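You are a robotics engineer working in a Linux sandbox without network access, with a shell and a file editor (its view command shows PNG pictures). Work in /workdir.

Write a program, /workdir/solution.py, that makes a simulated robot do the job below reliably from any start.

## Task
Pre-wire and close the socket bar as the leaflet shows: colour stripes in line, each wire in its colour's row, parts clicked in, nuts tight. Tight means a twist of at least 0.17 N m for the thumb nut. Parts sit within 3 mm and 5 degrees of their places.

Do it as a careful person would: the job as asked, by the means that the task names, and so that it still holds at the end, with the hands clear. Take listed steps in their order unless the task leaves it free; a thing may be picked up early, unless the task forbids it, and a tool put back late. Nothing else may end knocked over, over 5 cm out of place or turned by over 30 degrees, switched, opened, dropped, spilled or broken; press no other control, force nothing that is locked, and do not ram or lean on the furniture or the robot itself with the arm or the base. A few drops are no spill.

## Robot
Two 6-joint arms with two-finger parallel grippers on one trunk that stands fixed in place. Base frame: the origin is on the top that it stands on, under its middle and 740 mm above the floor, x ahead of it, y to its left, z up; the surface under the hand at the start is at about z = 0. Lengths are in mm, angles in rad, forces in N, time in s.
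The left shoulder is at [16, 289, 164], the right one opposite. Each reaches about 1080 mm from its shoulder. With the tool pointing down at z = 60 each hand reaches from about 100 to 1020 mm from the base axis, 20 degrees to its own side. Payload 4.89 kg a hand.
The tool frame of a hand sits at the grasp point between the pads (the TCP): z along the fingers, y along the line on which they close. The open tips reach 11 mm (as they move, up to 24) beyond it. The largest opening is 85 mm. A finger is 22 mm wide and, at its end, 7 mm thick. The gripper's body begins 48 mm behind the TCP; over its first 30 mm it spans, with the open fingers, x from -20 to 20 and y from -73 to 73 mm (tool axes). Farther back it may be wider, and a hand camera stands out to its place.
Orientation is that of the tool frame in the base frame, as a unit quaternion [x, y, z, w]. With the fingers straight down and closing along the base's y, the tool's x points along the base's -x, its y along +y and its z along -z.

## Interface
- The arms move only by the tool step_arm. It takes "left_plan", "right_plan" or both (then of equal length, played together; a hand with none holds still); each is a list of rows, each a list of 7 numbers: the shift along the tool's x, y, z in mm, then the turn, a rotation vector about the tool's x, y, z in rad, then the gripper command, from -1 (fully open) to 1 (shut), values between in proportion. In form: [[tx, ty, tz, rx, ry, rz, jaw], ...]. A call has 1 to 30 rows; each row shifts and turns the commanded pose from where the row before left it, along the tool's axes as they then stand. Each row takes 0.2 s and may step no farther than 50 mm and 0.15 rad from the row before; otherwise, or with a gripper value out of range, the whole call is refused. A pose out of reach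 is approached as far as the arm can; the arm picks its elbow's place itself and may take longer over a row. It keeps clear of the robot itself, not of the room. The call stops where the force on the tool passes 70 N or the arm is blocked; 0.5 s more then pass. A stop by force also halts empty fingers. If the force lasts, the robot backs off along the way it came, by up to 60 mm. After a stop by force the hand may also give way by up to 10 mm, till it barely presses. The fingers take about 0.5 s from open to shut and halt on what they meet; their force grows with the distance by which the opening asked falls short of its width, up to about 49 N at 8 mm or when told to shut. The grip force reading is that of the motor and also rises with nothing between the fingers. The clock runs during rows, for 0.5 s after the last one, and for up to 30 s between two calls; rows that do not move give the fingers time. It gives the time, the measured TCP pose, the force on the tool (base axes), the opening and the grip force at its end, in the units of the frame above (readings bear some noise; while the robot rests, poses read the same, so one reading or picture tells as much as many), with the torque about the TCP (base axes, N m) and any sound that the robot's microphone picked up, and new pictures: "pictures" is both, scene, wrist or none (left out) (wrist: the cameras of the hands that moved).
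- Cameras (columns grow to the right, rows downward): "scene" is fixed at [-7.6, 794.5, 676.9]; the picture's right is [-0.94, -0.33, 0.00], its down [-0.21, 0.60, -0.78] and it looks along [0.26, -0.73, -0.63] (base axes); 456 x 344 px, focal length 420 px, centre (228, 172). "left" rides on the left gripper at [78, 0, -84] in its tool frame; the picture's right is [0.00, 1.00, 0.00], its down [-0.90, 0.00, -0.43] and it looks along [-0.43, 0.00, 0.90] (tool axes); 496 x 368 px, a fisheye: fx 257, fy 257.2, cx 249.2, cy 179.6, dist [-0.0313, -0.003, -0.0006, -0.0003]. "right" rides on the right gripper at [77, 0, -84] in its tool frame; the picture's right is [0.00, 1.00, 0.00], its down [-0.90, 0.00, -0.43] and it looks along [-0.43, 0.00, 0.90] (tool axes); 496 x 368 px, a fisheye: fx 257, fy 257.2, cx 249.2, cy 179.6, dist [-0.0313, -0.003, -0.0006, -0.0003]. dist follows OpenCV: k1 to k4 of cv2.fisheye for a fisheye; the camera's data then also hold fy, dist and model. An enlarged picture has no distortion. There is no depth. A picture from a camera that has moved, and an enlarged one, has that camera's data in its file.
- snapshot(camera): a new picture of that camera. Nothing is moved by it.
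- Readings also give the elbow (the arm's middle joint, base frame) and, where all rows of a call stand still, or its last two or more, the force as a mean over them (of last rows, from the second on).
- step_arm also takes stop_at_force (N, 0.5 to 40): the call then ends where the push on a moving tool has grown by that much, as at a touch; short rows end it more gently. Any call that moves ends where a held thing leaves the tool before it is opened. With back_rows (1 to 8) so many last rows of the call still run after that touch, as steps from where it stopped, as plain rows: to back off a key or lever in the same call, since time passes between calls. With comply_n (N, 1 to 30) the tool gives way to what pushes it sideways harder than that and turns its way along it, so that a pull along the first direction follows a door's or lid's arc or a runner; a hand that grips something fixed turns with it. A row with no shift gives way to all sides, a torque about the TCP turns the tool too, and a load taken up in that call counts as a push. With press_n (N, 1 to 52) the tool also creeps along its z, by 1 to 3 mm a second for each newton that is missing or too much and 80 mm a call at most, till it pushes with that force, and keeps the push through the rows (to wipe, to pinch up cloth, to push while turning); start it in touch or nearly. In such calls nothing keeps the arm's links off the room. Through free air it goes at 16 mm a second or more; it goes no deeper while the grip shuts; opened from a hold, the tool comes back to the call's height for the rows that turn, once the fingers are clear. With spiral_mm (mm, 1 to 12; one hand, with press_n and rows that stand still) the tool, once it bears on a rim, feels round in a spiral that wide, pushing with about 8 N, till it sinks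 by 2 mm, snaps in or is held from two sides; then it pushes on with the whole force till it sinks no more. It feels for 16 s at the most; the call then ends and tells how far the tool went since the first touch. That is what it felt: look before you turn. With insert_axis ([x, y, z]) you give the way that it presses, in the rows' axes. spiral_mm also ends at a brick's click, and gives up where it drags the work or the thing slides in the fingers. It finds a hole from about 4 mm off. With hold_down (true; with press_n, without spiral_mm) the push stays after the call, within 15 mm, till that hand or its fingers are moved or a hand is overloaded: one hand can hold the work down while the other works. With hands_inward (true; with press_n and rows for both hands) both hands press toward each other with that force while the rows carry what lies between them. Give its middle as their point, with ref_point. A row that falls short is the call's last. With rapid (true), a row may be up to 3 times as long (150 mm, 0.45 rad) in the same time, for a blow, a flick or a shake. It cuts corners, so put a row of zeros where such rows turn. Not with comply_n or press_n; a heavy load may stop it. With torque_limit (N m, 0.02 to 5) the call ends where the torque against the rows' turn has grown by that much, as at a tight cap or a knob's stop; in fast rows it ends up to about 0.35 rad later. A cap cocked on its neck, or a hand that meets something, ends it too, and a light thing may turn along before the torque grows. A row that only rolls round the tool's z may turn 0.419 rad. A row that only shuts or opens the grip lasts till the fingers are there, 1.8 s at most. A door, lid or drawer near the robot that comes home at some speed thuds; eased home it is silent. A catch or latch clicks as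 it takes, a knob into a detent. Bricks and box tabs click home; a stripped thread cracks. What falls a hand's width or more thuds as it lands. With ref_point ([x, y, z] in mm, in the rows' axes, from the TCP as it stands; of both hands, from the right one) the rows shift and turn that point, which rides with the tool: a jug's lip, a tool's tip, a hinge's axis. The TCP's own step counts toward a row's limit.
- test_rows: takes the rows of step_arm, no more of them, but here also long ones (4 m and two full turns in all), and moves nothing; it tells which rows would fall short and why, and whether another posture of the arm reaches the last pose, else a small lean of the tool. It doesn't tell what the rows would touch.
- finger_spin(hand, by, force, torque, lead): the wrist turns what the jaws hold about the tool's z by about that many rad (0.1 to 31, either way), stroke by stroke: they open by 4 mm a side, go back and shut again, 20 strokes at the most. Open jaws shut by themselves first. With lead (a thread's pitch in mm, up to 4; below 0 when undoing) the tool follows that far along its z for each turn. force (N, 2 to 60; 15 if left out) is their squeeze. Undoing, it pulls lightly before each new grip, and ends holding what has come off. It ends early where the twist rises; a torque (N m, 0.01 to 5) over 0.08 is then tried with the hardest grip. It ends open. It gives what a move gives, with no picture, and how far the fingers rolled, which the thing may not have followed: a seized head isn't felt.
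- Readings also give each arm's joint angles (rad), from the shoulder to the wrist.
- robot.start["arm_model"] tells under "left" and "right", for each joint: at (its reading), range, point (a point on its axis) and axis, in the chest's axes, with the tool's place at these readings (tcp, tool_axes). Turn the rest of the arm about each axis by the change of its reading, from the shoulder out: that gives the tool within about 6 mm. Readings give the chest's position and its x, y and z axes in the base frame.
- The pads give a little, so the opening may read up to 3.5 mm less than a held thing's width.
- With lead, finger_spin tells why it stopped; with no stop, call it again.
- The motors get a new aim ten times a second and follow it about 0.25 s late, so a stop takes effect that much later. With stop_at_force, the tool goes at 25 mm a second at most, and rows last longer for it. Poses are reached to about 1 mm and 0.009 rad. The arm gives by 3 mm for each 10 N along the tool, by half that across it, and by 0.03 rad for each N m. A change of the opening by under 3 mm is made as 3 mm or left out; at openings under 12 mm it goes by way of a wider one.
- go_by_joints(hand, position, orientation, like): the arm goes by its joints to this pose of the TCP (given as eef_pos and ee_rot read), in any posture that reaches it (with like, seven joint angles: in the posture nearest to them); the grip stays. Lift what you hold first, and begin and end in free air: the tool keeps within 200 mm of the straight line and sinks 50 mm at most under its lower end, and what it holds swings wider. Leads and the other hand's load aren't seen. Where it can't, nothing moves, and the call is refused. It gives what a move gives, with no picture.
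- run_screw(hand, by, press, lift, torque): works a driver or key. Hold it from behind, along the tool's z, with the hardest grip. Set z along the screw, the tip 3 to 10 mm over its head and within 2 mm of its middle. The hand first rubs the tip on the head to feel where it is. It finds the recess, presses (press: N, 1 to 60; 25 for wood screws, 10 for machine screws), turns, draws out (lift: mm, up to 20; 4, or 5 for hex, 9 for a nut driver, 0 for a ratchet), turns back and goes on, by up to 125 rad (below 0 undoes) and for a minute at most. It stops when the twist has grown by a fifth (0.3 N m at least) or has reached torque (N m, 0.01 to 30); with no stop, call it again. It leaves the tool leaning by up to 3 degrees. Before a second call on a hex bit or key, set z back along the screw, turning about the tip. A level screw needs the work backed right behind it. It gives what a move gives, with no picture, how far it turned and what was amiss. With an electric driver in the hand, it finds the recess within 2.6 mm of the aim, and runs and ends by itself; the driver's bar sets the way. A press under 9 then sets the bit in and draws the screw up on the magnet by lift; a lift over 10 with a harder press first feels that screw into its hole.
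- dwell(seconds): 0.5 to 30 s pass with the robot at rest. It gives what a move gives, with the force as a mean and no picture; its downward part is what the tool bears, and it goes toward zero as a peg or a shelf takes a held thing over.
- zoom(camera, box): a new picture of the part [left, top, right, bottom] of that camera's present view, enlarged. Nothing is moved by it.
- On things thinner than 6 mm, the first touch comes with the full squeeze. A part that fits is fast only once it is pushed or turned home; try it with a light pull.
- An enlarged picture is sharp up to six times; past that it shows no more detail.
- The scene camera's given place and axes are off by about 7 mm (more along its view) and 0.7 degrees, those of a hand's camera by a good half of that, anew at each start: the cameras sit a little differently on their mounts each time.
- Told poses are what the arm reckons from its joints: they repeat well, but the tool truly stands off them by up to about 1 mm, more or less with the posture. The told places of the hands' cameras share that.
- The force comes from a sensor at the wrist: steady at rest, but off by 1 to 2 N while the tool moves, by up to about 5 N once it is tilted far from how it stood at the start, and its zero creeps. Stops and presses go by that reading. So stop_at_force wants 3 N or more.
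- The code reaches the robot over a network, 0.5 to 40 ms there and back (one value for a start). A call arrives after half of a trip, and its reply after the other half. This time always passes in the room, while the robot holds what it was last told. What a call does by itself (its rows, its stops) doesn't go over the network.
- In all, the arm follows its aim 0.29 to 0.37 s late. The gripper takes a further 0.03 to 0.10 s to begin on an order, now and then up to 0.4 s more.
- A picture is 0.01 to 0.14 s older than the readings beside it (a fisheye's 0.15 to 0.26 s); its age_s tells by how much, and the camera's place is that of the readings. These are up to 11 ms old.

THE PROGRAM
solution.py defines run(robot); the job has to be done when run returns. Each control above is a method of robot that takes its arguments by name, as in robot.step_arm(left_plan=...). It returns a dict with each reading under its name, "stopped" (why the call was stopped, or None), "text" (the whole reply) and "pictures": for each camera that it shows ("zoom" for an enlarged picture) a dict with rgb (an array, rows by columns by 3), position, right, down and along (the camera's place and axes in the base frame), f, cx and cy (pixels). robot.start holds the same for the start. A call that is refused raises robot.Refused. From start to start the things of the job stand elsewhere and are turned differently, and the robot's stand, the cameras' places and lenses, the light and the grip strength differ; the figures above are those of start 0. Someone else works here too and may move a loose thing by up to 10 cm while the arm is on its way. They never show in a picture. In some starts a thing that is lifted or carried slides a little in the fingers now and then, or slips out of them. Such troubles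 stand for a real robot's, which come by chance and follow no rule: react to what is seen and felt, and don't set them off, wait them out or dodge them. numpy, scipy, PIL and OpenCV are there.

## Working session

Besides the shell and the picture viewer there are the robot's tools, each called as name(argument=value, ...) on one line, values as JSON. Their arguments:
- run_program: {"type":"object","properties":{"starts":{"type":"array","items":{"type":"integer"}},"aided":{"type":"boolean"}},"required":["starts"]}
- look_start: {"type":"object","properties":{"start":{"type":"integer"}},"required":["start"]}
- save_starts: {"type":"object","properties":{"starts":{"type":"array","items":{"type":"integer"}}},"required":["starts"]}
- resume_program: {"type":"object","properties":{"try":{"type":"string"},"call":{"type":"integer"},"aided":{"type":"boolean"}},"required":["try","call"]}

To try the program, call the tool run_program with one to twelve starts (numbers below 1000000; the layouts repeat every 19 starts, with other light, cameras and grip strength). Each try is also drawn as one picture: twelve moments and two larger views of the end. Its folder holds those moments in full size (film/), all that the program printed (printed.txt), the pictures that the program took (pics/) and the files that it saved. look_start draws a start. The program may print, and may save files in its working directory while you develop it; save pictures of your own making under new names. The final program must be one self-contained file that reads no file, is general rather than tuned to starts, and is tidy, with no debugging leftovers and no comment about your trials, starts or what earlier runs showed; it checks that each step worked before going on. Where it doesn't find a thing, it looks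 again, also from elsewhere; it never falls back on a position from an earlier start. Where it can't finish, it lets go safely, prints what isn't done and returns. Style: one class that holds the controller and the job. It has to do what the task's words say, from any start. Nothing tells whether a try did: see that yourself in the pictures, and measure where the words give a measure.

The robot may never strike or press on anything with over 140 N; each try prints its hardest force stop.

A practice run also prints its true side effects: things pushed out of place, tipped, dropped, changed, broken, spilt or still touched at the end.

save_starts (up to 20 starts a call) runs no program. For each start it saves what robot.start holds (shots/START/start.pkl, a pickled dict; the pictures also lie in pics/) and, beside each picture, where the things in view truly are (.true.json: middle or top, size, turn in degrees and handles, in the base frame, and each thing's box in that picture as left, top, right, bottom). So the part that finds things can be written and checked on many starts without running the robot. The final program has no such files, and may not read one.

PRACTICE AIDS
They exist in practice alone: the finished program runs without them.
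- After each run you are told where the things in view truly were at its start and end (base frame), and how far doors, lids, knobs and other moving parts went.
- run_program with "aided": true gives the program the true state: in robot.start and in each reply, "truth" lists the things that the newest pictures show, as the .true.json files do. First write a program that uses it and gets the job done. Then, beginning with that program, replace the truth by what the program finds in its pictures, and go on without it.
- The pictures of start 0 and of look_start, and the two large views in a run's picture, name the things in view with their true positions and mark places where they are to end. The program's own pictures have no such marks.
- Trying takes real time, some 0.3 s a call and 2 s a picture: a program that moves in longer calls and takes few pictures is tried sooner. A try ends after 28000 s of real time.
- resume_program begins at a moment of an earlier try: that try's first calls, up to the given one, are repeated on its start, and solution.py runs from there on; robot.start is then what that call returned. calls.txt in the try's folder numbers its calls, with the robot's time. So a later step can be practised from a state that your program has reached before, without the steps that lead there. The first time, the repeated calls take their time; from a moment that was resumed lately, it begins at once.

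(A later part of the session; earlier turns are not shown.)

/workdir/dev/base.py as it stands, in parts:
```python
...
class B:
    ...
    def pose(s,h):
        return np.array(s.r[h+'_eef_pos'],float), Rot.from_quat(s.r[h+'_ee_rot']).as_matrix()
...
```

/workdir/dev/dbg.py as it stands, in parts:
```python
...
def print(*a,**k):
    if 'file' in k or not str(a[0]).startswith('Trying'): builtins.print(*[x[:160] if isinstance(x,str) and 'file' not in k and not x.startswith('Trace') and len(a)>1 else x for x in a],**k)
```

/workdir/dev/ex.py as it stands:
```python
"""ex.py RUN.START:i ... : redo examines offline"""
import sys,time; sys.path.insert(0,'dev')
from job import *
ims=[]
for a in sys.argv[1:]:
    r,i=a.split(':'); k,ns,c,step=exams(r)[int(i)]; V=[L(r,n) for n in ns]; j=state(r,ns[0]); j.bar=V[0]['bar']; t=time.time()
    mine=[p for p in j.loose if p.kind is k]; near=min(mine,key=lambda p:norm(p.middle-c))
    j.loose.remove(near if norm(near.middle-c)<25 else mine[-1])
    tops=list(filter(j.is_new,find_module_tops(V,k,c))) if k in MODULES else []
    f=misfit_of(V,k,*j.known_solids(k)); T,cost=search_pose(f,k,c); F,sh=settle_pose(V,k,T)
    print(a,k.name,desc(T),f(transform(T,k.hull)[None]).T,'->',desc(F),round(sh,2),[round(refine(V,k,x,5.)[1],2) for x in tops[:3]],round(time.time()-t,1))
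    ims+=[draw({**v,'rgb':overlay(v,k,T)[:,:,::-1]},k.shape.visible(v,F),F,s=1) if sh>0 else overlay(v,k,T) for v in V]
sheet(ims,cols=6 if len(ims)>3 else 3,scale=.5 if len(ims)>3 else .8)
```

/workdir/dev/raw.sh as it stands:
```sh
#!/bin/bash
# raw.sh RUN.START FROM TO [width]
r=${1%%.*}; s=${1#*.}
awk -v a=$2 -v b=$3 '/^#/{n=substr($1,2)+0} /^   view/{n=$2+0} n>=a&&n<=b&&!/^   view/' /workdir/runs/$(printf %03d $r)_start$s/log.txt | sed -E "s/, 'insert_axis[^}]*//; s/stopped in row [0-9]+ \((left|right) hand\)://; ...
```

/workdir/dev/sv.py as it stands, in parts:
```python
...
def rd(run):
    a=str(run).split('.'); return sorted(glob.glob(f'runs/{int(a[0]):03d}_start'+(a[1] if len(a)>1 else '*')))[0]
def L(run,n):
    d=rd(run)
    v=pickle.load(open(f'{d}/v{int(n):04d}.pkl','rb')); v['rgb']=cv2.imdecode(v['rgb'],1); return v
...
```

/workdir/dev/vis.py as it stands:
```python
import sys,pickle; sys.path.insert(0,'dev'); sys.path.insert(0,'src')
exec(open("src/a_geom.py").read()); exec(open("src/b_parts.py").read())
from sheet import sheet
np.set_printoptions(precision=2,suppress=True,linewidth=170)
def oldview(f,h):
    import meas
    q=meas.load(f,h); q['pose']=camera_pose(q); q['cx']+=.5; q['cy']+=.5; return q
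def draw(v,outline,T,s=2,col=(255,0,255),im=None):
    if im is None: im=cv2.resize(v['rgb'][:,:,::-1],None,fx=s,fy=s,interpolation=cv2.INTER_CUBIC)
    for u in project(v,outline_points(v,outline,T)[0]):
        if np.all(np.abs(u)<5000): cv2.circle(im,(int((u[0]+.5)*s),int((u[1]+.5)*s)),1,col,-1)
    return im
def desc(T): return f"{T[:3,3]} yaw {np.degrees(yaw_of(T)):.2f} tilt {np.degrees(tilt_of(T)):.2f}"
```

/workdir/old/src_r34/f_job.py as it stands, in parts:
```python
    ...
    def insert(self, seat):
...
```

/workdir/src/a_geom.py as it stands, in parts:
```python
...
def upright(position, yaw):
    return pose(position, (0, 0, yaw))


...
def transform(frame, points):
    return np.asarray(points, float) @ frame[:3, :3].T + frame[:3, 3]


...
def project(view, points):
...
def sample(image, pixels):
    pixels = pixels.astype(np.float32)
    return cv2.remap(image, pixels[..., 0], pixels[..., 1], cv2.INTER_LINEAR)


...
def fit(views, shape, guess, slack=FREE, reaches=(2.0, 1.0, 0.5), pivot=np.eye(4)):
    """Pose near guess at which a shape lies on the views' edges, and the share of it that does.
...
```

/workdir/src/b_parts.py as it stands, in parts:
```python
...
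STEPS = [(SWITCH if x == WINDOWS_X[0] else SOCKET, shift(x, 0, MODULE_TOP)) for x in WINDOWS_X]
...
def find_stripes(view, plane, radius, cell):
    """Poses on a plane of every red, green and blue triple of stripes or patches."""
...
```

run_program(starts=[0,3,8,15])

```text
start 0: the program ran to its end; ended at 1221 s after 597 calls; force stops 0; side effects: none; picture: runs/042_start0/film.png
truly, at the start (base frame, mm): back cover middle [469.0, 19.0, 28.0], turned -87.0 degrees; switch module middle [216.0, 264.0, 21.0], turned 23.0 degrees; socket module middle [199.0, 77.0, 21.0], turned 88.0 degrees; socket module middle [324.0, 246.0, 21.0], turned -41.0 degrees; socket module middle [206.0, 388.0, 13.0], turned -147.0 degrees; green link wire middle [280.0, -232.0, 24.0], turned -90.0 degrees; green link wire middle [280.0, -286.0, 24.0], turned -90.0 degrees; green link wire middle [280.0, -340.0, 24.0], turned -90.0 degrees; blue link wire middle [325.0, -232.0, 24.0], turned -90.0 degrees; blue link wire middle [325.0, -286.0, 24.0], turned -90.0 degrees; blue link wire middle [325.0, -340.0, 24.0], turned -90.0 degrees; red link wire middle [235.0, -232.0, 24.0], turned -90.0 degrees; red link wire middle [235.0, -286.0, 24.0], turned -90.0 degrees; red link wire middle [235.0, -340.0, 24.0], turned -90.0 degrees; red tail wire middle [233.0, -380.0, 45.0], turned -90.0 degrees; green tail wire middle [278.0, -380.0, 45.0], turned -90.0 degrees
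truly, at the end (base frame, mm): back cover middle [300.0, -31.0, 41.0], turned -90.0 degrees; switch module middle [300.0, 42.0, 22.0], turned -90.0 degrees; socket module middle [301.0, -102.0, 22.0], turned -90.0 degrees; socket module middle [300.0, -54.0, 22.0], turned -89.0 degrees; socket module middle [300.0, -6.0, 22.0], turned -89.0 degrees; green link wire middle [301.0, -78.0, 41.0], turned -90.0 degrees; green link wire middle [300.0, -30.0, 41.0], turned -90.0 degrees; green link wire middle [300.0, 18.0, 41.0], turned -90.0 degrees; blue link wire middle [315.0, -30.0, 41.0], turned -90.0 degrees; blue link wire middle [315.0, 18.0, 41.0], turned -89.0 degrees; blue link wire middle [316.0, -78.0, 41.0], turned -90.0 degrees; red link wire middle [286.0, -79.0, 41.0], turned -89.0 degrees; red link wire middle [285.0, 17.0, 41.0], turned -90.0 degrees; red link wire middle [298.0, -27.0, 37.0], turned -92.0 degrees; red tail wire middle [285.0, 53.0, 63.0], turned 46.0 degrees; green tail wire middle [300.0, 54.0, 63.0], turned -90.0 degrees
The socket bar is assembled.

start 3: the program ran to its end; ended at 1449 s after 917 calls; force stops 0; side effects: none; picture: runs/042_start3/film.png
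truly, at the start (base frame, mm): back cover middle [390.0, 40.0, 28.0], turned -89.0 degrees; switch module middle [186.0, 212.0, 21.0], turned -144.0 degrees; socket module middle [158.0, 9.0, 21.0], turned 21.0 degrees; socket module middle [298.0, 387.0, 21.0], turned 61.0 degrees; socket module middle [223.0, 414.0, 18.0], turned 168.0 degrees; green link wire middle [230.0, -182.0, 24.0], turned -90.0 degrees; green link wire middle [230.0, -236.0, 24.0], turned -90.0 degrees; green link wire middle [230.0, -290.0, 24.0], turned -90.0 degrees; blue link wire middle [275.0, -182.0, 24.0], turned -90.0 degrees; blue link wire middle [275.0, -236.0, 24.0], turned -90.0 degrees; blue link wire middle [275.0, -290.0, 24.0], turned -90.0 degrees; red link wire middle [185.0, -182.0, 24.0], turned -90.0 degrees; red link wire middle [185.0, -236.0, 24.0], turned -90.0 degrees; red link wire middle [185.0, -290.0, 24.0], turned -90.0 degrees; red tail wire middle [183.0, -330.0, 45.0], turned -90.0 degrees; green tail wire middle [228.0, -330.0, 45.0], turned -90.0 degrees
truly, at the end (base frame, mm): back cover middle [390.0, 40.0, 28.0], turned -89.0 degrees; switch module middle [251.0, 92.0, 22.0], turned -90.0 degrees; socket module middle [250.0, -52.0, 22.0], turned -90.0 degrees; socket module middle [251.0, -4.0, 22.0], turned -90.0 degrees; socket module middle [251.0, 44.0, 22.0], turned -90.0 degrees; green link wire middle [251.0, -28.0, 41.0], turned -90.0 degrees; green link wire middle [251.0, 20.0, 41.0], turned -91.0 degrees; green link wire middle [251.0, 68.0, 41.0], turned -90.0 degrees; blue link wire middle [266.0, 20.0, 41.0], turned -90.0 degrees; blue link wire middle [266.0, 68.0, 41.0], turned -90.0 degrees; blue link wire middle [266.0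, -28.0, 41.0], turned -90.0 degrees; red link wire middle [236.0, -28.0, 41.0], turned -90.0 degrees; red link wire middle [236.0, 20.0, 41.0], turned -90.0 degrees; green tail wire middle [251.0, 104.0, 63.0], turned -2.0 degrees; blue tail wire middle [273.0, -330.0, 45.0], turned -90.0 degrees; cable bush middle [313.0, 207.0, 15.0], turned 88.0 degrees
Stopped: no red tail is in sight. Not fitted: red tail, blue tail, back cover, cable bush, thumb nut, thumb nut

start 8: the program ran to its end; ended at 1218 s after 569 calls; force stops 0; side effects: none; picture: runs/042_start8/film.png
truly, at the start (base frame, mm): back cover middle [377.0, -3.0, 28.0], turned -88.0 degrees; switch module middle [188.0, 287.0, 21.0], turned -105.0 degrees; socket module middle [169.0, 180.0, 21.0], turned -136.0 degrees; socket module middle [304.0, 363.0, 21.0], turned 90.0 degrees; socket module middle [224.0, 388.0, 21.0], turned 160.0 degrees; blue link wire middle [275.0, -182.0, 24.0], turned -90.0 degrees; blue link wire middle [275.0, -236.0, 24.0], turned -90.0 degrees; blue link wire middle [275.0, -290.0, 24.0], turned -90.0 degrees; blue tail wire middle [273.0, -330.0, 45.0], turned -90.0 degrees; cable bush middle [360.0, 225.0, 15.0], turned 75.0 degrees; thumb nut middle [313.0, -84.0, 16.0], turned -118.0 degrees; thumb nut middle [408.0, -208.0, 16.0], turned -140.0 degrees; socket bar leaflet middle [561.0, 7.0, 133.0], turned -90.0 degrees; socket bar board middle [295.0, 20.0, 9.0], turned -90.0 degrees
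truly, at the end (base frame, mm): back cover middle [250.0, 22.0, 41.0], turned -90.0 degrees; socket module middle [250.0, -3.0, 22.0], turned -89.0 degrees; cable bush middle [250.0, 106.0, 65.0], turned 90.0 degrees; thumb nut middle [249.0, 143.0, 69.0], turned 115.0 degrees; thumb nut middle [251.0, -101.0, 69.0], turned -151.0 degrees; socket bar frame middle [250.0, 21.0, 41.0], turned -90.0 degrees
The socket bar is assembled.

start 15: the program ran to its end; ended at 1309 s after 629 calls; force stops 0; side effects: none; picture: runs/042_start15/film.png
truly, at the start (base frame, mm): back cover middle [440.0, -10.0, 28.0], turned -89.0 degrees; switch module middle [301.0, 209.0, 21.0], turned 165.0 degrees; socket module middle [234.0, 154.0, 21.0], turned 78.0 degrees; socket module middle [221.0, 364.0, 19.0], turned 137.0 degrees; socket module middle [322.0, 400.0, 13.0], turned 131.0 degrees; green link wire middle [280.0, -232.0, 24.0], turned -90.0 degrees; green link wire middle [280.0, -286.0, 24.0], turned -90.0 degrees; green link wire middle [280.0, -340.0, 24.0], turned -90.0 degrees; blue link wire middle [325.0, -232.0, 24.0], turned -90.0 degrees; blue link wire middle [325.0, -286.0, 24.0], turned -90.0 degrees; blue link wire middle [325.0, -340.0, 24.0], turned -90.0 degrees; red link wire middle [235.0, -232.0, 24.0], turned -90.0 degrees; red link wire middle [235.0, -286.0, 24.0], turned -90.0 degrees; red link wire middle [235.0, -340.0, 24.0], turned -90.0 degrees; red tail wire middle [233.0, -380.0, 45.0], turned -90.0 degrees; green tail wire middle [278.0, -380.0, 45.0], turned -90.0 degrees
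truly, at the end (base frame, mm): back cover middle [301.0, -31.0, 41.0], turned -90.0 degrees; switch module middle [300.0, 41.0, 22.0], turned -90.0 degrees; socket module middle [301.0, -103.0, 22.0], turned -90.0 degrees; socket module middle [300.0, -55.0, 22.0], turned -90.0 degrees; socket module middle [300.0, -7.0, 22.0], turned -90.0 degrees; green link wire middle [301.0, -79.0, 41.0], turned -90.0 degrees; green link wire middle [300.0, -31.0, 41.0], turned -90.0 degrees; green link wire middle [300.0, 17.0, 41.0], turned -89.0 degrees; blue link wire middle [315.0, -31.0, 41.0], turned -90.0 degrees; blue link wire middle [315.0, 17.0, 41.0], turned -90.0 degrees; blue link wire middle [316.0, -79.0, 41.0], turned -89.0 degrees; red link wire middle [286.0, -79.0, 41.0], turned -90.0 degrees; red link wire middle [285.0, 17.0, 41.0], turned -90.0 degrees; red link wire middle [285.0, -31.0, 41.0], turned -90.0 degrees; red tail wire middle [285.0, 53.0, 63.0], turned 45.0 degrees; green tail wire middle [300.0, 53.0, 63.0], turned -90.0 degrees
The socket bar is assembled.
```

```bash
cd /workdir && python3 dev/an.py 42 170 30
```

```text
## 0 layout 0
  0/90 bar [0. 0. 0.] r[0. 0.] yaw 0.00 0.0
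  1/107 locate socket module [206.76 388.06 25.81] r[0. 0.] yaw 32.61 0.88 d 0.2 misfit 0.54
  1/109 #109 174s step r [206.8, 388.3, 40.2] y-147.5 t0.2 F[0.2, -0.2, 1.1] o56.8 g0.1 {'stop_at_force': 10} right hand out of reach, approached as far as the arm can: row 6 (ro
  1/109 RETRY a finger met something beside the socket module
  1/126 locate socket module [206.53 387.71 26.2 ] r[0. 0.] yaw 32.57 0.73 d 0.08 misfit 0.62
  2/160 bar [0. 0. 0.] r[0. 0.] yaw -0.00 0.0
  5/240 held [-2.6 0.57 5.31] r[ 0.03 -0.07] yaw -0.97 0.76
  5/248 released 3.8 clicked False
  5/253 pressed -17.81 False
  7/293 entry [-0.56 -1.04]
  7/296 spiral [ 1.01 0.83 -1.71]
  8/319 spiral [ 0.48 0.08 -1.09]
  12/408 spiral [ 0.87 0.24 -0.7 ]
  14/453 spiral [ 0.11 1.74 -1.32]
  17/530 released -1.03 clicked False
  17/533 pressed 0.71 True
  17/534 #534 802s step l [299.0, 53.2, 120.8] y-90.2 t0.2 F[-0.2, 0.4, -0.4] o38.8 g0.1 stopped in row 3 (left hand): the held thing left the tool; the commanded pose is now the 
## 3 layout 3
  0/90 bar [ 0. -0. 0.] r[0. 0.] yaw -0.00 0.0
  1/103 inspect socket module [217.3 425.6 9.64] r[0. 0.] yaw -12.94 0.74 d 16.12
  1/112 examine socket module [221.67 417.18 30.69] r[-13.15 -3.06] yaw -12.16 misfit -1 share 0.96 from [221.15 420.01 11.26]
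  1/157 plan socket module left last False cost 11.13 w 45 lean 0.52 0.52 
  1/214 examine socket module [222.26 416.95 31.3 ] r[-13.1 -2.89] yaw -12.30 misfit -1 share 0.91 from [221.71 414.14 18.05]
  1/257 plan socket module left last False cost 10.98 w 45 lean 0.52 0.52 
  1/291 bar [ 0. -0. 0.] r[0. 0.] yaw -0.00 0.0
  4/370 held [-2.35 -0.03 4.51] r[0.04 0.02] yaw -0.03 0.89
  5/397 spiral [ 0.93 -0.8 1.79]
  6/420 spiral [-0.73 0.86 1.35]
  12/553 spiral [-0.53 -0.01 0.5 ]
  13/576 spiral [1.72 0.28 0.78]
  14/596 held [2.5 0.25 2.62] r[-0.07 -0. ] yaw -0.02 0.89
  14/599 held [2.53 0.21 5.76] r[ 0.02 -0.01] yaw -0.00 0.77
  14/605 released -1.88 clicked False
  14/605 RETRY the red tail is not home
  14/612 inspect red tail [237.21 104.07 23.33] r[2.77 2.99] yaw -134.59 0.49 d 0.48
  14/623 examine red tail [268.86 109.84 25.29] r[ 3.81 -34.56] yaw 50.22 misfit 0.84 share 0.49 from [236.21 103.61 60.82]
  14/623 RETRY the red tail is not where it was
  14/628 strays [305.59 46.87 18.96]
  14/637 examine red tail [319.89 70.55 9.05] r[ 0.46 -84.22] yaw 61.26 misfit 0.99 share 0.79 from [305.59 46.87 18.96]
  14/640 strays [305.64 47.9 18.96] [438.78 198.64 18.96]
  14/650 examine red tail [321.34 74.21 9.39] r[ 1.02 -85.39] yaw 61.15 misfit 0.99 share 0.83 from [305.64 47.9 18.96]
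  14/662 examine red tail [489.31 161.66 3.61] r[ 1.18 -36.93] yaw -104.81 misfit 1.28 share 0.55 from [438.78 198.64 18.96]
  14/667 strays [305.22 48.26 18.96]
  14/676 examine red tail [319.97 71.29 9.35] r[ 0.92 -85.03] yaw 61.11 misfit 0.99 share 0.75 from [305.22 48.26 18.96]
  14/701 strays
  ... 56
  14/905 examine red tail [320.71 73.33 9.43] r[ -0.21 -85.43] yaw 62.90 misfit 1.01 share 0.78 from [308.67 47.49 9.46]
  14/911 strays
  14/914 STOPPED no red tail is in sight
## 8 layout 8
  0/89 bar [-0. 0. 0.] r[0. 0.] yaw 0.00 0.0
  14/412 held [2.45 0.09 2.61] r[ 0.08 -0.04] yaw -0.01 0.95
  14/416 spiral [-1.16 0.62 -3.56]
  15/438 held [0.36 0.33 3.8 ] r[-0.16 0.3 ] yaw 0.05 0.85
  16/462 held [-1.04 -0.05 0.29] r[-0.01 0.66] yaw -0.03 0.84
  16/466 spiral [ 0.26 -1.5 3.54]
## 15 layout 15
  0/90 bar [ 0. -0. 0.] r[0. 0.] yaw -0.00 0.0
  1/110 RETRY the socket module is not between the fingers
  1/117 inspect socket module [316.36 398.05 32.69] r[0. 0.] yaw -48.62 0.56 d 7.88
  1/126 examine socket module [319.25 394.08 51.63] r[123.86 -17.18] yaw 171.39 misfit 2.15 share 0.0 from [321.78 400.03 14.33]
  1/126 RETRY the socket module is not where it was
  1/131 strays [397.93 443.66 13.7 ]
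  1/142 examine socket module [399.49 453.73 26.18] r[0. 0.] yaw -53.80 misfit -1 share 0.95 from [397.93 443.66 13.7 ]
  1/146 locate socket module [399.49 453.77 26.2 ] r[0. 0.] yaw -53.80 1.0 d 0.04 misfit 2.72
  2/175 locate socket module [221.5 367.5 29.31] r[-5.8 -7.42] yaw -42.74 0.5 d 3.75 misfit 0.54
  2/175 RETRY the socket module is not where it was
  2/180 strays [221.98 367.19 10.96]
  2/189 examine socket module [221.33 367.12 31.78] r[-8.46 -7.98] yaw -42.56 misfit -1 share 1.0 from [221.98 367.19 10.96]
  13/446 locate green tail [ 280.46 -382.47 8.63] r[-1.07 6.46] yaw 89.86 0.4 d 1.56 misfit 0.48
  14/480 spiral [-0.59 -0.51 -0.5 ]
  18/571 examine thumb nut [ 508.63 -344.21 16.73] r[ -0.97 -41.75] yaw -178.17 misfit 0.02 share 0.91 from [ 504.44 -344.24 8.2 ]
  18/571 plan thumb nut right last True cost 4.46 w 24.8 lean 0.73 0.0 
```

```bash
cd /workdir && dev/raw.sh 42.0 226 254 190; python3 dev/sv.py 42.0 4 .55 86-92 236-250
```

```text
#228 l [236.6, -338.6, 143.9] y-15.3 t0.5 F[-0.4, -0.2, -0.7] o12.8 g0.1 
 inspect red link [ 235.07 -339.2 7.5 ] r[-2.43 -0.02] yaw 90.20 0.97 d 0.67
 plan red link left last True cost 4.07 w 3.3 lean 0.04 0.0 [-3.5 0. 40.12] [ 0. 15. 4.9] r[0. 0.] yaw 0.00
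#232 l [234.2, -343.1, 102.5] y-89.7 t2.8 F[-0.6, 0.4, -0.3] o12.8 g0.1 
 locate red link [ 235.26 -339.21 7.52] r[-2.85 -0.04] yaw 90.11 0.91 d 0.19 misfit -0.0
#234 l [232.9, -342.3, 77.3] y-89.7 t2.8 F[0.3, 1.2, -0.7] o12.8 g0.1 
#235 l [233.5, -343.3, 47.4] y-89.7 t2.8 F[0.5, 1.3, 0.0] o12.8 g0.1 sf10 
#236 l [233.6, -343.4, 47.5] y-89.7 t3.0 F[0.9, 1.3, 0.0] o3.6 g44.7 
#237 l [232.9, -343.5, 102.6] y-89.7 t3.0 F[0.0, 0.7, -0.7] o3.6 g43.4 
#238 l [283.5, -33.8, 101.9] y-89.8 t0.7 F[0.1, -0.1, -0.8] o3.6 g44.7 
 bar [ 0.21 0.03 -0.01] r[0. 0.] yaw 0.11 1.0
 held [-2.6 0.57 5.31] r[ 0.03 -0.07] yaw -0.97 0.76
#241 l [283.0, -30.6, 83.3] y-90.6 t0.8 F[0.4, -0.3, -0.8] o3.6 g44.4 
 entry [-0.56 0.25]
#242 l [283.7, -30.3, 74.8] y-90.6 t0.8 F[0.2, -0.4, -0.3] o3.6 g44.0 sf11 FSTOP
 lowered 3.69 off [0.14 0.55]
#243 l [283.8, -30.2, 74.6] y-90.8 t0.8 F[-3.7, 6.4, 25.3] o3.6 g44.6 
#244 l [284.1, -30.3, 74.6] y-90.8 t0.8 F[-5.1, 7.8, 32.9] o3.6 g44.2 
#245 l [284.3, -30.8, 74.6] y-91.0 t0.6 F[-5.9, 10.1, 43.1] o3.6 g44.6 
#246 l [284.0, -31.1, 74.9] y-90.8 t0.8 F[0.1, 0.0, 0.6] o3.6 g45.0 
#247 l [284.0, -31.1, 74.8] y-90.6 t0.8 F[0.2, 0.2, -0.5] o12.8 g0.0 
#248 l [284.2, -30.9, 129.6] y-90.6 t0.8 F[0.1, 0.5, -1.2] o12.8 g0.0 
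 released 3.8 clicked False
#249 l [284.3, -29.8, 124.8] y0.3 t0.2 F[-0.4, 0.4, -1.1] o0.0 g39.1 
#250 l [284.1, -28.8, 91.6] y0.3 t0.3 F[0.0, 0.7, -0.8] o0.0 g38.9 
#251 l [284.2, -29.1, 72.3] y0.3 t0.3 F[0.0, 0.5, -1.4] o0.0 g39.0 
#252 l [284.2, -29.2, 67.2] y0.3 t0.3 F[-0.3, -0.2, -0.6] o0.0 g39.1 
#253 l [284.0, -29.0, 62.0] y0.3 t0.3 F[0.9, 0.3, -0.2] o0.0 g39.6 
 pressed -17.81 False
#254 l [284.1, -29.6, 135.5] y0.3 t0.2 F[0.6, 0.0, -1.4] o0.0 g39.1 
 SAVED at call 254
 ===== 6 blue link
 plan blue link left last True cost 3.88 w 3.3 lean 0.01 0.0 [-3.5 0. 40.12] [-48. -15. 4.9] r[0. 0.] yaw 0.00
```

View /workdir/dev/a.png

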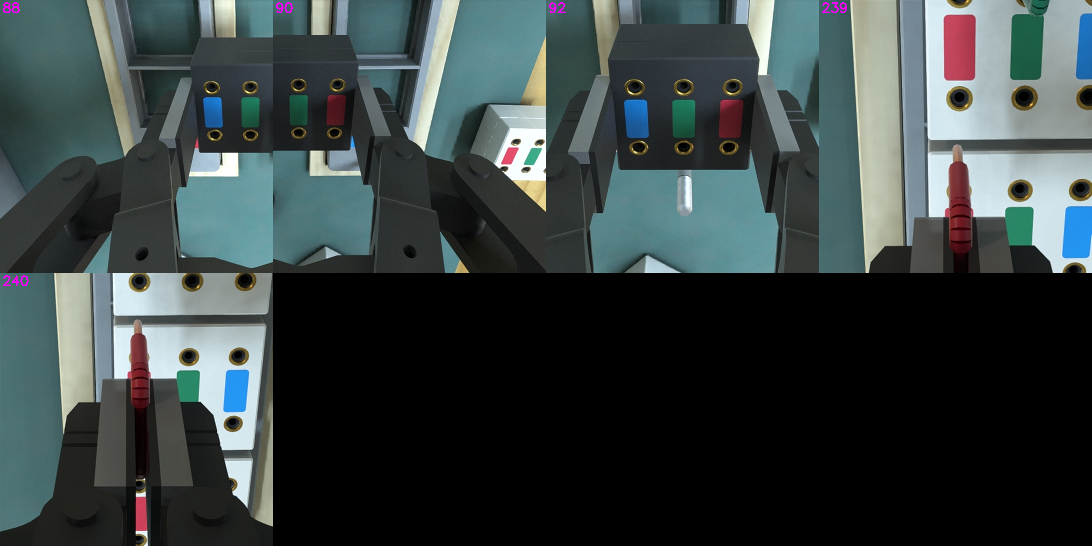

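```bash
cd /workdir && cat dev/z.py dev/vis.py; grep -h "held \[" runs/042_*/log.txt runs/039_*/log.txt runs/040_*/log.txt | awk '{print}' | head -0; for r in 0 3 8 15; do echo "## $r"; grep -E "=====|held \[|lowered" runs/042_start$r/log.txt | sed -E 's/ +/ /g; s/ r\[.*yaw//; s/ off.*//; s/=====//' | tr '\n' ' ' | sed -E 's/ ([0-9]+ [a-z]+ [a-z]+)/\n\1/g' | cut -c1-130; echo; done
```

```text
import sys,re; sys.path.insert(0,'dev')
from sv import *
def views_of(r,step):
    t=open(rd(r)+'/log.txt').read(); a=t.index(f'===== {step} '); b=t.find('=====',a+6)
    return [int(x) for x in re.findall(r'view (\d+)',t[a:b if b>0 else None])]
if __name__=='__main__':
  ims=[]
  for r in ('35.15','35.11'):
    ns=[views_of(r,14)[-1],views_of(r,15)[-1],views_of(r,16)[-1],views_of(r,17)[-3],views_of(r,17)[-1]]
    for n in ns:
        v=L(r,n); ims.append(lab(draw(v,np.vstack([line((84,y,15),(84,y,80),gap=4) for y in (0,15,-15)]),v['bar'],s=1),f'{r}/{n}'))
  sheet(ims,cols=5,scale=.62)
import sys,pickle; sys.path.insert(0,'dev'); sys.path.insert(0,'src')
exec(open("src/a_geom.py").read()); exec(open("src/b_parts.py").read())
from sheet import sheet
np.set_printoptions(precision=2,suppress=True,linewidth=170)
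def oldview(f,h):
    import meas
    q=meas.load(f,h); q['pose']=camera_pose(q); q['cx']+=.5; q['cy']+=.5; return q
def draw(v,outline,T,s=2,col=(255,0,255),im=None):
    if im is None: im=cv2.resize(v['rgb'][:,:,::-1],None,fx=s,fy=s,interpolation=cv2.INTER_CUBIC)
    for u in project(v,outline_points(v,outline,T)[0]):
        if np.all(np.abs(u)<5000): cv2.circle(im,(int((u[0]+.5)*s),int((u[1]+.5)*s)),1,col,-1)
    return im
def desc(T): return f"{T[:3,3]} yaw {np.degrees(yaw_of(T)):.2f} tilt {np.degrees(tilt_of(T)):.2f}"
## 0
 
0 switch module  held [ 0.17 0.23 -0.19] 0.05 0.99  lowered 4.24  
1 socket module  held [0.05 0.07 0.28] -0.05 0.98  lowered 4.5  
2 socket module  held [0.09 0.34 0.6 ] 0.05 0.98  lowered 4.23  
3 socket module  held [ 0.19 0.26 -0.2 ] 0.01 0.99  lowered 4.36  
4 green link  held [-0.14 0.57 1.8 ] -0.85 0.89  lowered -1.12  
5 red link  held [-2.6 0.57 5.31] -0.97 0.76  lowered 3.69  
6 blue link  held [0.03 0.74 0.17] -0.86 0.92  lowered 0.0  
7 green link  held [0.12 0.17 0.8 ] 0.01 0.98  lowered 6.05  held [-0.01 -0.35 -0.17] 0.10 0.99  
8 green link  held [ 0.09 0.36 -0.06] 0.01 1.0  lowered 7.35  held [-0.02 -0.05 0.1 ] 0.09 1.0  
9 red link  held [-0.01 0.22 0.21] -0.13 0.93  lowered 0.02  
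10 red link  held [0.05 0.09 0.48] 0.03 0.99  lowered -0.09  
11 blue link  held [-0.12 0.07 1.39] 0.01 0.83  lowered -0.84  
12 blue link  held [-0.08 0.12 0.64] -0.01 0.93  lowered 11.11  held [ 0.05 -0.53 -0.4 ] 0.07 0.95  
13 green tail  held [-0.26 0.05 0.38] 0.00 1.0  lowered 0.34  
14 red tail  held [0.12 0.18 0.84] -0.02 1.0  lowered 6.42  held [0.02 0.8 0.19] -0.09 0.83  
15 blue tail  held [-0.15 0.14 0.48] 0.02 1.0  lowered 0.12  
16 back cover  held [-0.1 -0.02 0.28] -0.09 0.95  lowered 0.18  
17 cable bush  held [0.23 0.22 0.38] 0.03 0.95  lowered 1.47  
18 thumb nut  held [ 0.22 0.05 -0.05] -0.00 0.97  lowered 6.15  
19 thumb nut  held [ 0.02 0.13 -0.14] 0.00 0.98  lowered 7.59 

## 3
 
0 switch module  held [ 0.34 0.35 -0.03] 0.10 0.99  lowered 4.69  
1 socket module  held [0.18 0.64 0.1 ] 0.19 1.0  held [-0.25 0.29 0.03] -0.09 1.0  lowered 8.09  
2 socket module  held [0.31 0.27 0.46] -0.06 1.0  lowered 7.88  
3 socket module  held [-0.06 0.03 0.53] -0.14 1.0  lowered 5.22  
4 green link  held [-2.35 -0.03 4.51] -0.03 0.89  lowered 4.38  
5 red link  held [ 0.08 0.06 -0.37] 0.00 0.92  lowered 8.91  held [ 0. -0.18 -0.47] -0.10 0.97  
6 blue link  held [-0. 0.07 -0.36] 0.05 0.95  lowered 8.73  held [-0.07 -0.16 -0.79] -0.06 0.95  
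7 green link  held [ 0.14 -0.02 0.2 ] 0.06 1.0  lowered 0.88  
8 green link  held [ 0.09 0.17 -0.79] 0.16 0.99  lowered 1.19  
9 red link  held [-0.06 0.06 0.53] 0.06 0.98  lowered 1.36  
10 red link  held [ 0.03 0.24 -0.07] 0.12 0.98  lowered 1.34  
11 blue link  held [-0.03 0.01 0.13] 0.03 0.99  lowered 1.18  
12 blue link  held [-0.11 -0.18 -0.65] 0.07 0.98  lowered 7.61  held [ 0.16 0.26 -0.61] 0.20 1.0  
13 green tail  held [-0.1 -0.26 -0.95] -0.00 0.97  lowered 8.17  held [ 0.03 0.07 -0.02] 0.00 0.82  
14 red tail  held [2.5 0.25 2.62] -0.02 0.89  lowered 7.44  held [2.53 0.21 5.76] -0.00 0.77 

## 8
 
0 switch module  held [ 0.16 0.12 -1.21] 0.04 1.0  lowered 6.34  
1 socket module  held [ 0.09 -0.25 0.14] 0.03 1.0  lowered 4.01  
2 socket module  held [ 0.33 -0.11 0.27] -0.15 1.0  lowered 4.55  
3 socket module  held [ 0.06 -0.07 0.61] -0.07 0.98  lowered 4.3  
4 green link  held [0.13 0.09 0.57] -0.02 0.98  lowered 0.58  
5 red link  held [0.25 0.18 0.01] 0.08 0.94  lowered 0.83  
6 blue link  held [ 0.01 -0.39 -0.3 ] -0.00 0.94  lowered -0.7  
7 green link  held [ 0.15 0.26 -0.21] 0.11 0.99  lowered 0.87  
8 green link  held [ 0.03 0.19 -0.75] 0.23 0.99  lowered 0.93  
9 red link  held [-0.15 0.2 0.38] -0.16 0.99  lowered -0.27  
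10 red link  held [-0.06 0.09 -0.16] 0.04 1.0  lowered 0.6  
11 blue link  held [-0.19 -0.09 0.68] 0.15 0.96  lowered 0.61  
12 blue link  held [-0.18 0.11 0.56] -0.03 0.98  lowered 0.34  
13 green tail  held [-0.08 -0.2 -0.28] 0.00 1.0  lowered 0.82  
14 red tail  held [2.45 0.09 2.61] -0.01 0.95  lowered 6.22  held [0.03 0.08 0.13] -0.01 0.86  
15 blue tail  held [-0.09 -0.1 -0.51] -0.01 0.97  lowered 8.1  held [0.36 0.33 3.8 ] 0.05 0.85  
16 back cover  held [-1.04 -0.05 0.29] -0.03 0.84  lowered 11.34  held [0. 0.07 0.39] 0.02 0.79  held [-0.02 0.11 0.84] 0.18 0.9  
17 cable bush  held [0.21 0.26 0.4 ] 0.05 0.98  lowered 1.47  
18 thumb nut  held [ 0.08 0.03 -0.35] 0.00 1.0  lowered 6.6  
19 thumb nut  held [ 0.29 0.38 -0.72] -0.00 0.99  lowered 6.72 

## 15
 
0 switch module  held [ 0.07 -0.03 0.13] 0.05 0.99  lowered 6.02  
1 socket module  held [0.35 0.05 0.61] 0.18 0.99  lowered 8.2  
2 socket module  held [-0.12 0.18 0.06] -0.09 1.0  lowered 6.01  
3 socket module  held [0.28 0.64 0.85] -0.13 0.99  lowered 7.01  
4 green link  held [ 0.14 -0.25 0.7 ] -0.06 0.98  lowered 0.15  
5 red link  held [0.21 0.01 0.61] 0.03 0.97  lowered 0.55  
6 blue link  held [0.28 0.06 0.47] 0.05 0.95  lowered 0.36  
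7 green link  held [0.04 0.08 0.43] 0.13 0.99  lowered -0.02  
8 green link  held [ 0.23 -0.15 0.05] 0.11 1.0  lowered -0.54  
9 red link  held [-0.01 -0.1 0.31] -0.19 0.99  lowered -0.49  
10 red link  held [ 0. -0.02 -0.07] 0.14 0.99  lowered -0.25  
11 blue link  held [-0.16 -0.02 0.91] -0.01 0.78  lowered -0.64  
12 blue link  held [-0.1 0.19 0.87] -0.05 0.96  lowered -0.21  
13 green tail  held [-0.11 -0.19 -1.07] 0.00 1.0  lowered 1.68  
14 red tail  held [ 0.07 -0.1 0.21] 0.01 1.0  lowered 7.11  held [-0.01 0.15 -0.42] -0.02 0.98  
15 blue tail  held [ 0.11 -0.33 0.85] -0.04 0.87  lowered -0.06  
16 back cover  held [-0.25 0.21 0.57] -0.10 0.97  lowered 0.72  
17 cable bush  held [ 0.17 -0.08 -0.24] -0.02 0.94  lowered 1.4  
18 thumb nut  held [ 0.22 0.19 -0.34] -0.00 1.0  lowered 7.06  
19 thumb nut  held [ 0.35 -0.04 0. ] -0.00 0.97  lowered 6.78 
```

```bash
cd /workdir && dev/raw.sh 42.3 586 612 170; python3 dev/sv.py 42.3 5 .55 588-640
```

```text
#588 l [183.2, -319.1, 131.3] y-134.7 t10.0 F[1.8, 0.1, -1.1] o12.8 g0.0 
 locate red tail [ 185.26 -332.08 8.18] r[-4.35 3.75] yaw 90.11 0.98 d 0.85 misfit 0.29
#590 l [183.7, -323.6, 107.1] y-135.1 t5.6 F[1.3, -0.8, 0.1] o12.8 g0.1 
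#591 l [183.1, -324.8, 77.1] y-135.1 t5.6 F[1.5, -1.3, -0.1] o12.8 g0.1 sf10 
#592 l [183.2, -324.9, 77.1] y-134.8 t5.6 F[1.1, -0.9, 0.0] o3.6 g33.3 
#593 l [182.2, -323.5, 131.2] y-134.8 t5.6 F[1.4, -0.9, -1.2] o3.6 g32.8 
#594 l [232.8, 102.5, 130.1] y0.2 t0.3 F[0.8, -1.0, 0.0] o3.6 g32.8 
 bar [ 1.38 -0.07 -0.01] r[0. 0.] yaw -0.08 1.0
 held [2.5 0.25 2.62] r[-0.07 -0. ] yaw -0.02 0.89
#597 l [234.9, 103.9, 109.0] y0.1 t0.3 F[1.0, -0.8, 0.4] o3.6 g32.9 
 entry [-0.14 -0.06]
#598 l [235.3, 103.7, 104.3] y0.1 t0.3 F[0.4, -0.8, 1.0] o3.6 g33.1 sf11 FSTOP
 lowered 7.44 off [ 0.41 -0.26]
 held [2.53 0.21 5.76] r[ 0.02 -0.01] yaw -0.00 0.77
#600 l [236.0, 103.0, 104.2] y0.2 t0.5 F[-0.9, 1.0, 21.7] o3.6 g33.1 
#601 l [236.8, 102.9, 103.6] y0.2 t0.8 F[0.6, 1.5, 28.2] o3.6 g33.1 
#602 l [237.4, 103.3, 100.1] y0.1 t0.9 F[2.4, 1.3, 28.2] o3.6 g33.1 
#603 l [237.0, 103.6, 100.6] y0.2 t0.9 F[0.5, -0.7, 0.2] o3.6 g33.0 
#604 l [237.0, 103.6, 101.1] y0.2 t0.9 F[0.7, -0.9, 0.5] o12.8 g0.0 
#605 l [237.1, 103.7, 155.4] y0.2 t0.9 F[0.8, -1.0, -1.0] o12.8 g0.0 
 released -1.88 clicked False
 RETRY the red tail is not home
#606 l [237.1, 103.7, 155.4] y0.2 t0.9 F[0.8, -0.9, -0.7] o24.0 g0.1 
#607 l [237.2, 103.7, 155.4] y0.2 t0.9 F[0.8, -0.9, -0.8] o24.0 g0.1 
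 plan red tail left last True cost 0.81 w 3.3 lean 0.02 0.0 [ 3.54 -3.54 68.82] [84. 15. 4.9] r[0. 0.] yaw 135.00
#611 l [238.4, 102.3, 182.2] y-74.3 t0.3 F[0.9, -0.8, -0.6] o24.0 g0.1 
 inspect red tail [237.21 104.07 23.33] r[2.77 2.99] yaw -134.59 0.49 d 0.48
```

View /workdir/dev/a.png

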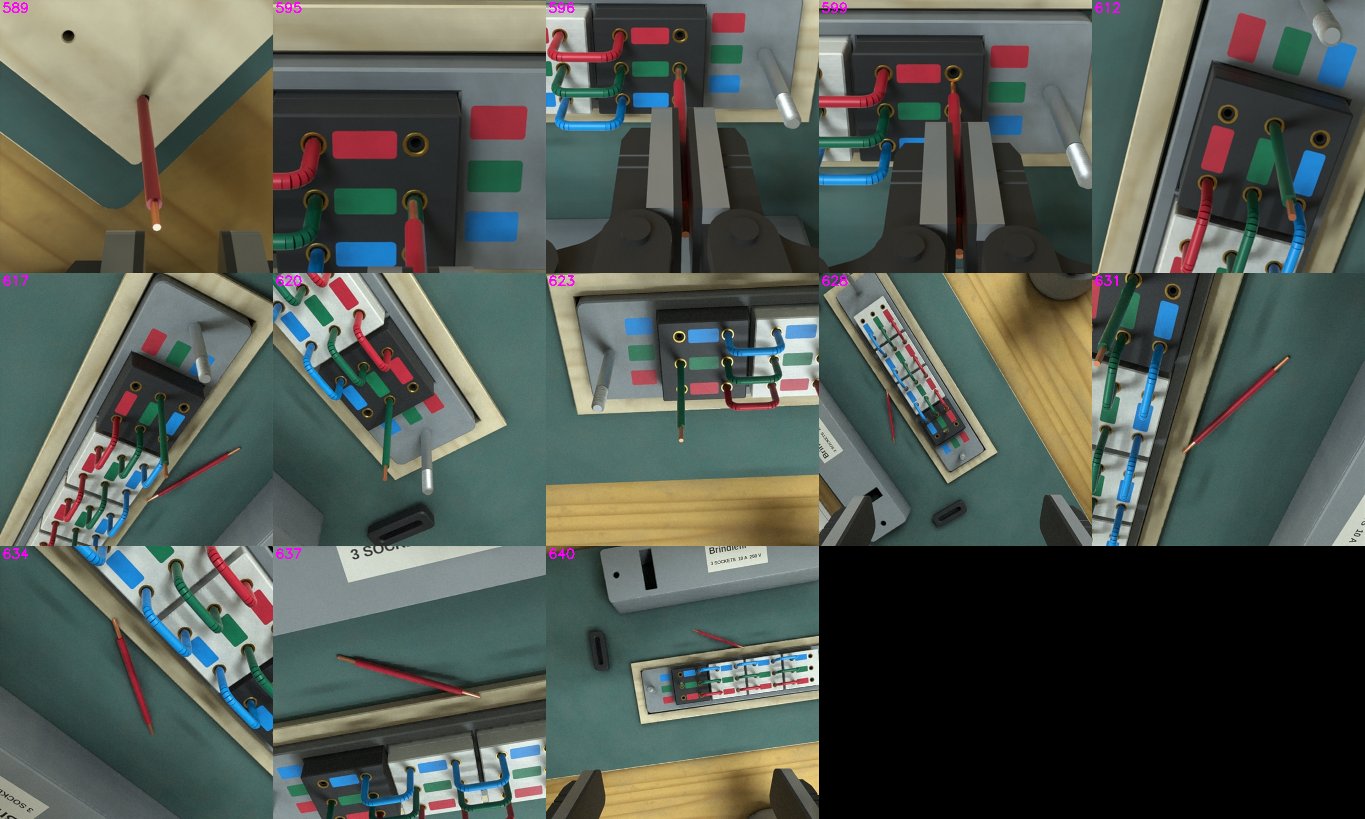

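```bash
cd /workdir && cat > dev/y.py <<'EOF'
import sys; sys.path.insert(0,'dev')
from job import *
def helds(r):
    out=[];n=0;step=0
    for l in open(rd(r)+'/log.txt'):
        m=re.match(r'\s+view (\d+)',l)
        if m: n=int(m[1])
        if '=====' in l: step=int(l.split()[1])
        if l.startswith('   held'): out.append((step,n))
    return out
if __name__=='__main__':
  for r in ('35.8','35.12','35.14','35.10','35.16','33.1','39.8'):
    for step,n in helds(r):
        if step>3: continue
        v=L(r,n); k=STEPS[step][0]; best=(None,0)
        for z in (0,6,12,18):
            pl=upright(transform(v['tool'],(0,0,z+6)),0)
            for g in find_stripes(v,pl,30,.4):
                f=fit([v],k.shape,g,(5,5,5,.1,.1,.1),(2,1,.6))
                if f[1]>best[1]: best=f
        if best[0] is not None:
            T=inv(v['tool']@pose(rotvec=(0,np.pi,0)))@best[0]; print(r,step,n,desc(T),round(best[1],2))
EOF
python3 dev/y.py; python3 dev/ex.py 42.3:3
```

```text
35.8 0 63 [ -0.67  -0.02 -10.84] yaw 0.12 tilt 0.40 1.0
35.8 1 85 [ -0.6   -0.15 -11.09] yaw -179.87 tilt 0.54 1.0
35.8 2 105 [ -0.72  -0.1  -10.69] yaw -179.90 tilt 0.56 1.0
35.8 3 126 [ -2.03  -0.02 -16.8 ] yaw -0.00 tilt 0.97 0.99
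35.8 3 133 [ -2.03  -0.03 -16.81] yaw 0.02 tilt 0.87 0.99
35.8 3 140 [ -7.61  -0.06 -12.54] yaw -0.27 tilt 7.40 0.71
35.8 3 147 [ -7.61  -0.06 -12.47] yaw -0.17 tilt 7.73 0.7
35.8 3 154 [ -7.55  -0.07 -12.37] yaw -0.11 tilt 7.26 0.72
35.12 0 64 [  0.38   0.1  -11.26] yaw 0.05 tilt 0.35 1.0
35.12 1 86 [ -0.14   0.09 -17.63] yaw -0.11 tilt 0.19 0.99
35.12 1 93 [  0.14   0.1  -14.5 ] yaw -0.11 tilt 0.45 0.99
35.12 1 100 [  0.14   0.1  -14.5 ] yaw -0.10 tilt 0.45 0.99
35.12 1 107 [  0.14   0.1  -14.5 ] yaw -0.09 tilt 0.44 0.99
35.12 1 114 [  0.09   0.08 -18.36] yaw -0.09 tilt 1.05 0.99
35.14 0 64 [  0.34  -0.36 -14.83] yaw -0.16 tilt 0.36 1.0
35.14 1 84 [  0.79  -0.36 -11.68] yaw 0.02 tilt 0.47 0.99
35.14 2 105 [  0.13  -0.35 -14.09] yaw -0.05 tilt 0.04 0.98
35.14 3 126 [  0.27  -0.35 -15.5 ] yaw -0.05 tilt 0.24 0.99
35.16 0 91 [ -0.29  -0.11 -10.92] yaw -0.24 tilt 0.33 1.0
35.16 1 112 [ -0.24  -0.15 -10.58] yaw 179.80 tilt 0.59 1.0
35.16 2 132 [ -0.13  -0.16 -11.61] yaw -0.16 tilt 0.45 0.99
35.16 3 152 [ -0.26  -0.11 -10.04] yaw -0.06 tilt 0.52 0.99
33.1 0 65 [-2.08 -0.08 -8.37] yaw 0.06 tilt 0.19 0.99
33.1 1 99 [ -0.18  -0.04 -11.13] yaw 0.02 tilt 0.25 1.0
33.1 2 120 [-0.14  0.02 -9.33] yaw 0.04 tilt 0.51 1.0
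39.8 0 109 [-1.02 -0.24 -1.01] yaw 0.14 tilt 1.24 1.0
39.8 0 139 [-3.42 -0.13  1.24] yaw -0.08 tilt 1.22 0.99
39.8 0 169 [-4.06 -0.04  1.27] yaw -0.06 tilt 0.49 1.0
39.8 0 199 [ 5.78 -0.02  0.3 ] yaw 0.41 tilt 0.28 0.82
39.8 0 261 [6.67 0.08 0.16] yaw -179.85 tilt 1.77 0.79
39.8 0 353 [ 5.63 -0.34  0.75] yaw 0.53 tilt 1.39 0.86
39.8 0 412 [-5.68  0.06  0.23] yaw -90.82 tilt 0.41 0.98
39.8 0 473 [ 6.13 -0.19  0.19] yaw 179.67 tilt 0.45 0.81
42.3:3 red tail [286.18   6.58  15.42] yaw -13.57 tilt 93.64 [[-0.    0.99]] -> [319.86  70.52   9.1 ] yaw 61.33 tilt 84.41 0.79 [] 0.5
```

View /workdir/dev/a.png

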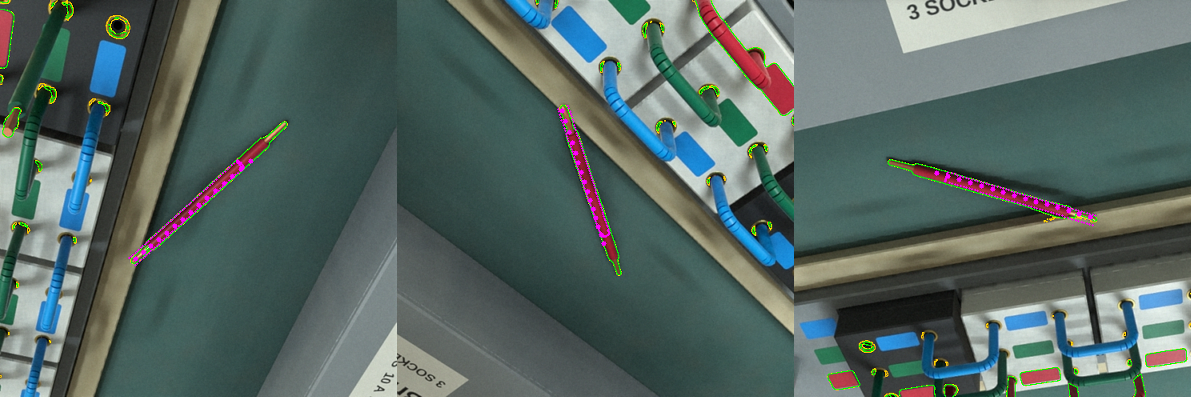

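```bash
cd /workdir && cp dev/y.py dev/helds.py && cat > dev/y.py <<'EOF'
import sys; sys.path.insert(0,'dev')
from job import *
from collections import Counter,defaultdict
runs=[f[5:8].lstrip('0')+'.'+f.split('start')[1] for f in sorted(glob.glob('runs/03[35]_*')+glob.glob('runs/042_*'))]
for r in runs:
    C=defaultdict(list); step=None; k=None; F=[]; g=0
    for l in open(rd(r)+'/log.txt'):
        if '=====' in l: step=l.split()[3]
        if 'lowered' in l: k=0; F=[]
        elif k is not None and l.startswith('#') and 'spiral' not in l:
            k+=1; F.append(float(re.search(r'F\[.*?, .*?, (.*?)\]',l)[1])); g=max(g,float(re.search(r' g([\d.]+)',l)[1]))
            if 'snap' in l: C[step].append(k if k==1 else f'{k}({F[-2]:.0f})'); k=None
        if 'released' in l and k is not None: C[step].append(f'no({max(F):.0f})'); k=None
    print(r,'g',g,{a:dict(Counter(b)) for a,b in C.items() if a not in('cover','nut')})
for r in runs[::2]:
    n=0
    for l in open(rd(r)+'/log.txt'):
        m=re.match(r'\s+view (\d+)',l)
        if m: n=int(m[1])
        m=re.match(r'\s+inspect red tail \[(.*?)\] r\[(.*?)\] yaw (\S+)',l)
        if m:
            T=upright(np.array(m[1].split(),float),np.radians(float(m[3])))@pose(rotvec=(*np.radians(np.array(m[2].split(),float)),0)); v=L(r,n)
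            o=[]
            for zs in (range(25,60,3),(69,70,71,72,73)):
                c=np.log(np.median(sample(v['rgb'],project(v,transform(T,[[(x,y,z) for z in zs for x in(-.4,.4) for y in(-.4,.4)]])))[0],0)+12.); o+=[c[0],c[0]-c[1],c[1]-c[2]]
            print(r,np.array(o)); break
EOF
python3 dev/y.py
```

```text
33.1 g 38.9 {'module': {'2(24)': 1, 1: 2}}
33.2 g 45.2 {'module': {'2(26)': 1}}
33.3 g 38.0 {'module': {1: 1}}
33.4 g 41.4 {'module': {'3(28)': 1, '2(28)': 1, 1: 1, '2(25)': 1}}
33.5 g 0 {}
33.6 g 47.3 {'module': {1: 3, '2(27)': 1}, 'link': {1: 6, 'no(0)': 1, 'no(1)': 1, 'no(7)': 1}, 'tail': {1: 2, 'no(1)': 1}, 'bush': {'3(29)': 1}}
35.10 g 0 {}
35.11 g 43.3 {'module': {1: 2, '2(22)': 1, '2(25)': 1}, 'link': {1: 7, 'no(1)': 1, '2(16)': 1}, 'tail': {1: 3}, 'bush': {'3(25)': 1}}
35.12 g 37.2 {'module': {'2(25)': 1}}
35.13 g 46.2 {'module': {1: 4}, 'link': {1: 8, 'no(1)': 1}, 'tail': {1: 3}, 'bush': {'no(32)': 1}}
35.14 g 42.6 {'module': {1: 4}, 'link': {1: 8, 'no(2)': 1}, 'tail': {1: 3}, 'bush': {'2(27)': 1}}
35.15 g 47.3 {'module': {1: 3, '2(28)': 1}, 'link': {1: 9}, 'tail': {1: 3}, 'bush': {1: 1}}
35.16 g 50.7 {'module': {'2(26)': 1, 1: 3}, 'link': {1: 3, 'no(-0)': 1}}
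35.17 g 44.0 {'module': {'2(22)': 1, 1: 1, '2(25)': 1, '2(24)': 1}, 'link': {1: 8, 'no(3)': 1}, 'tail': {1: 3}, 'bush': {'2(14)': 1}}
35.18 g 43.1 {'module': {'2(22)': 1, 1: 2, '2(18)': 1}, 'link': {1: 6, 'no(1)': 3}, 'tail': {'no(0)': 1, 1: 2}, 'bush': {'2(19)': 1}}
35.7 g 44.4 {'module': {'2(25)': 1}}
35.8 g 50.5 {'module': {'2(24)': 1, 1: 2}}
35.9 g 40.9 {'module': {1: 1}}
42.0 g 49.2 {'module': {1: 4}, 'link': {1: 5, 'no(43)': 1, 'no(-0)': 2, 'no(0)': 1}, 'tail': {1: 2, 'no(-0)': 1}, 'bush': {'no(32)': 1}}
42.15 g 47.5 {'module': {1: 2, '2(27)': 2}, 'link': {1: 9}, 'tail': {1: 2, 'no(0)': 1}, 'bush': {1: 1}}
42.3 g 38.7 {'module': {1: 2, '2(25)': 1, '2(27)': 1}, 'link': {'2(8)': 1, 'no(0)': 3, 1: 5}, 'tail': {1: 1, 'no(28)': 1}}
42.8 g 50.2 {'module': {'2(24)': 1, 1: 3}, 'link': {1: 8, 'no(4)': 1}, 'tail': {1: 1, 'no(1)': 1, '2(12)': 1}, 'bush': {'2(22)': 1}}
42.0 [5.12 0.45 0.1  5.27 0.36 0.29]
42.3 [4.81 0.8  0.1  4.88 0.95 0.07]
```

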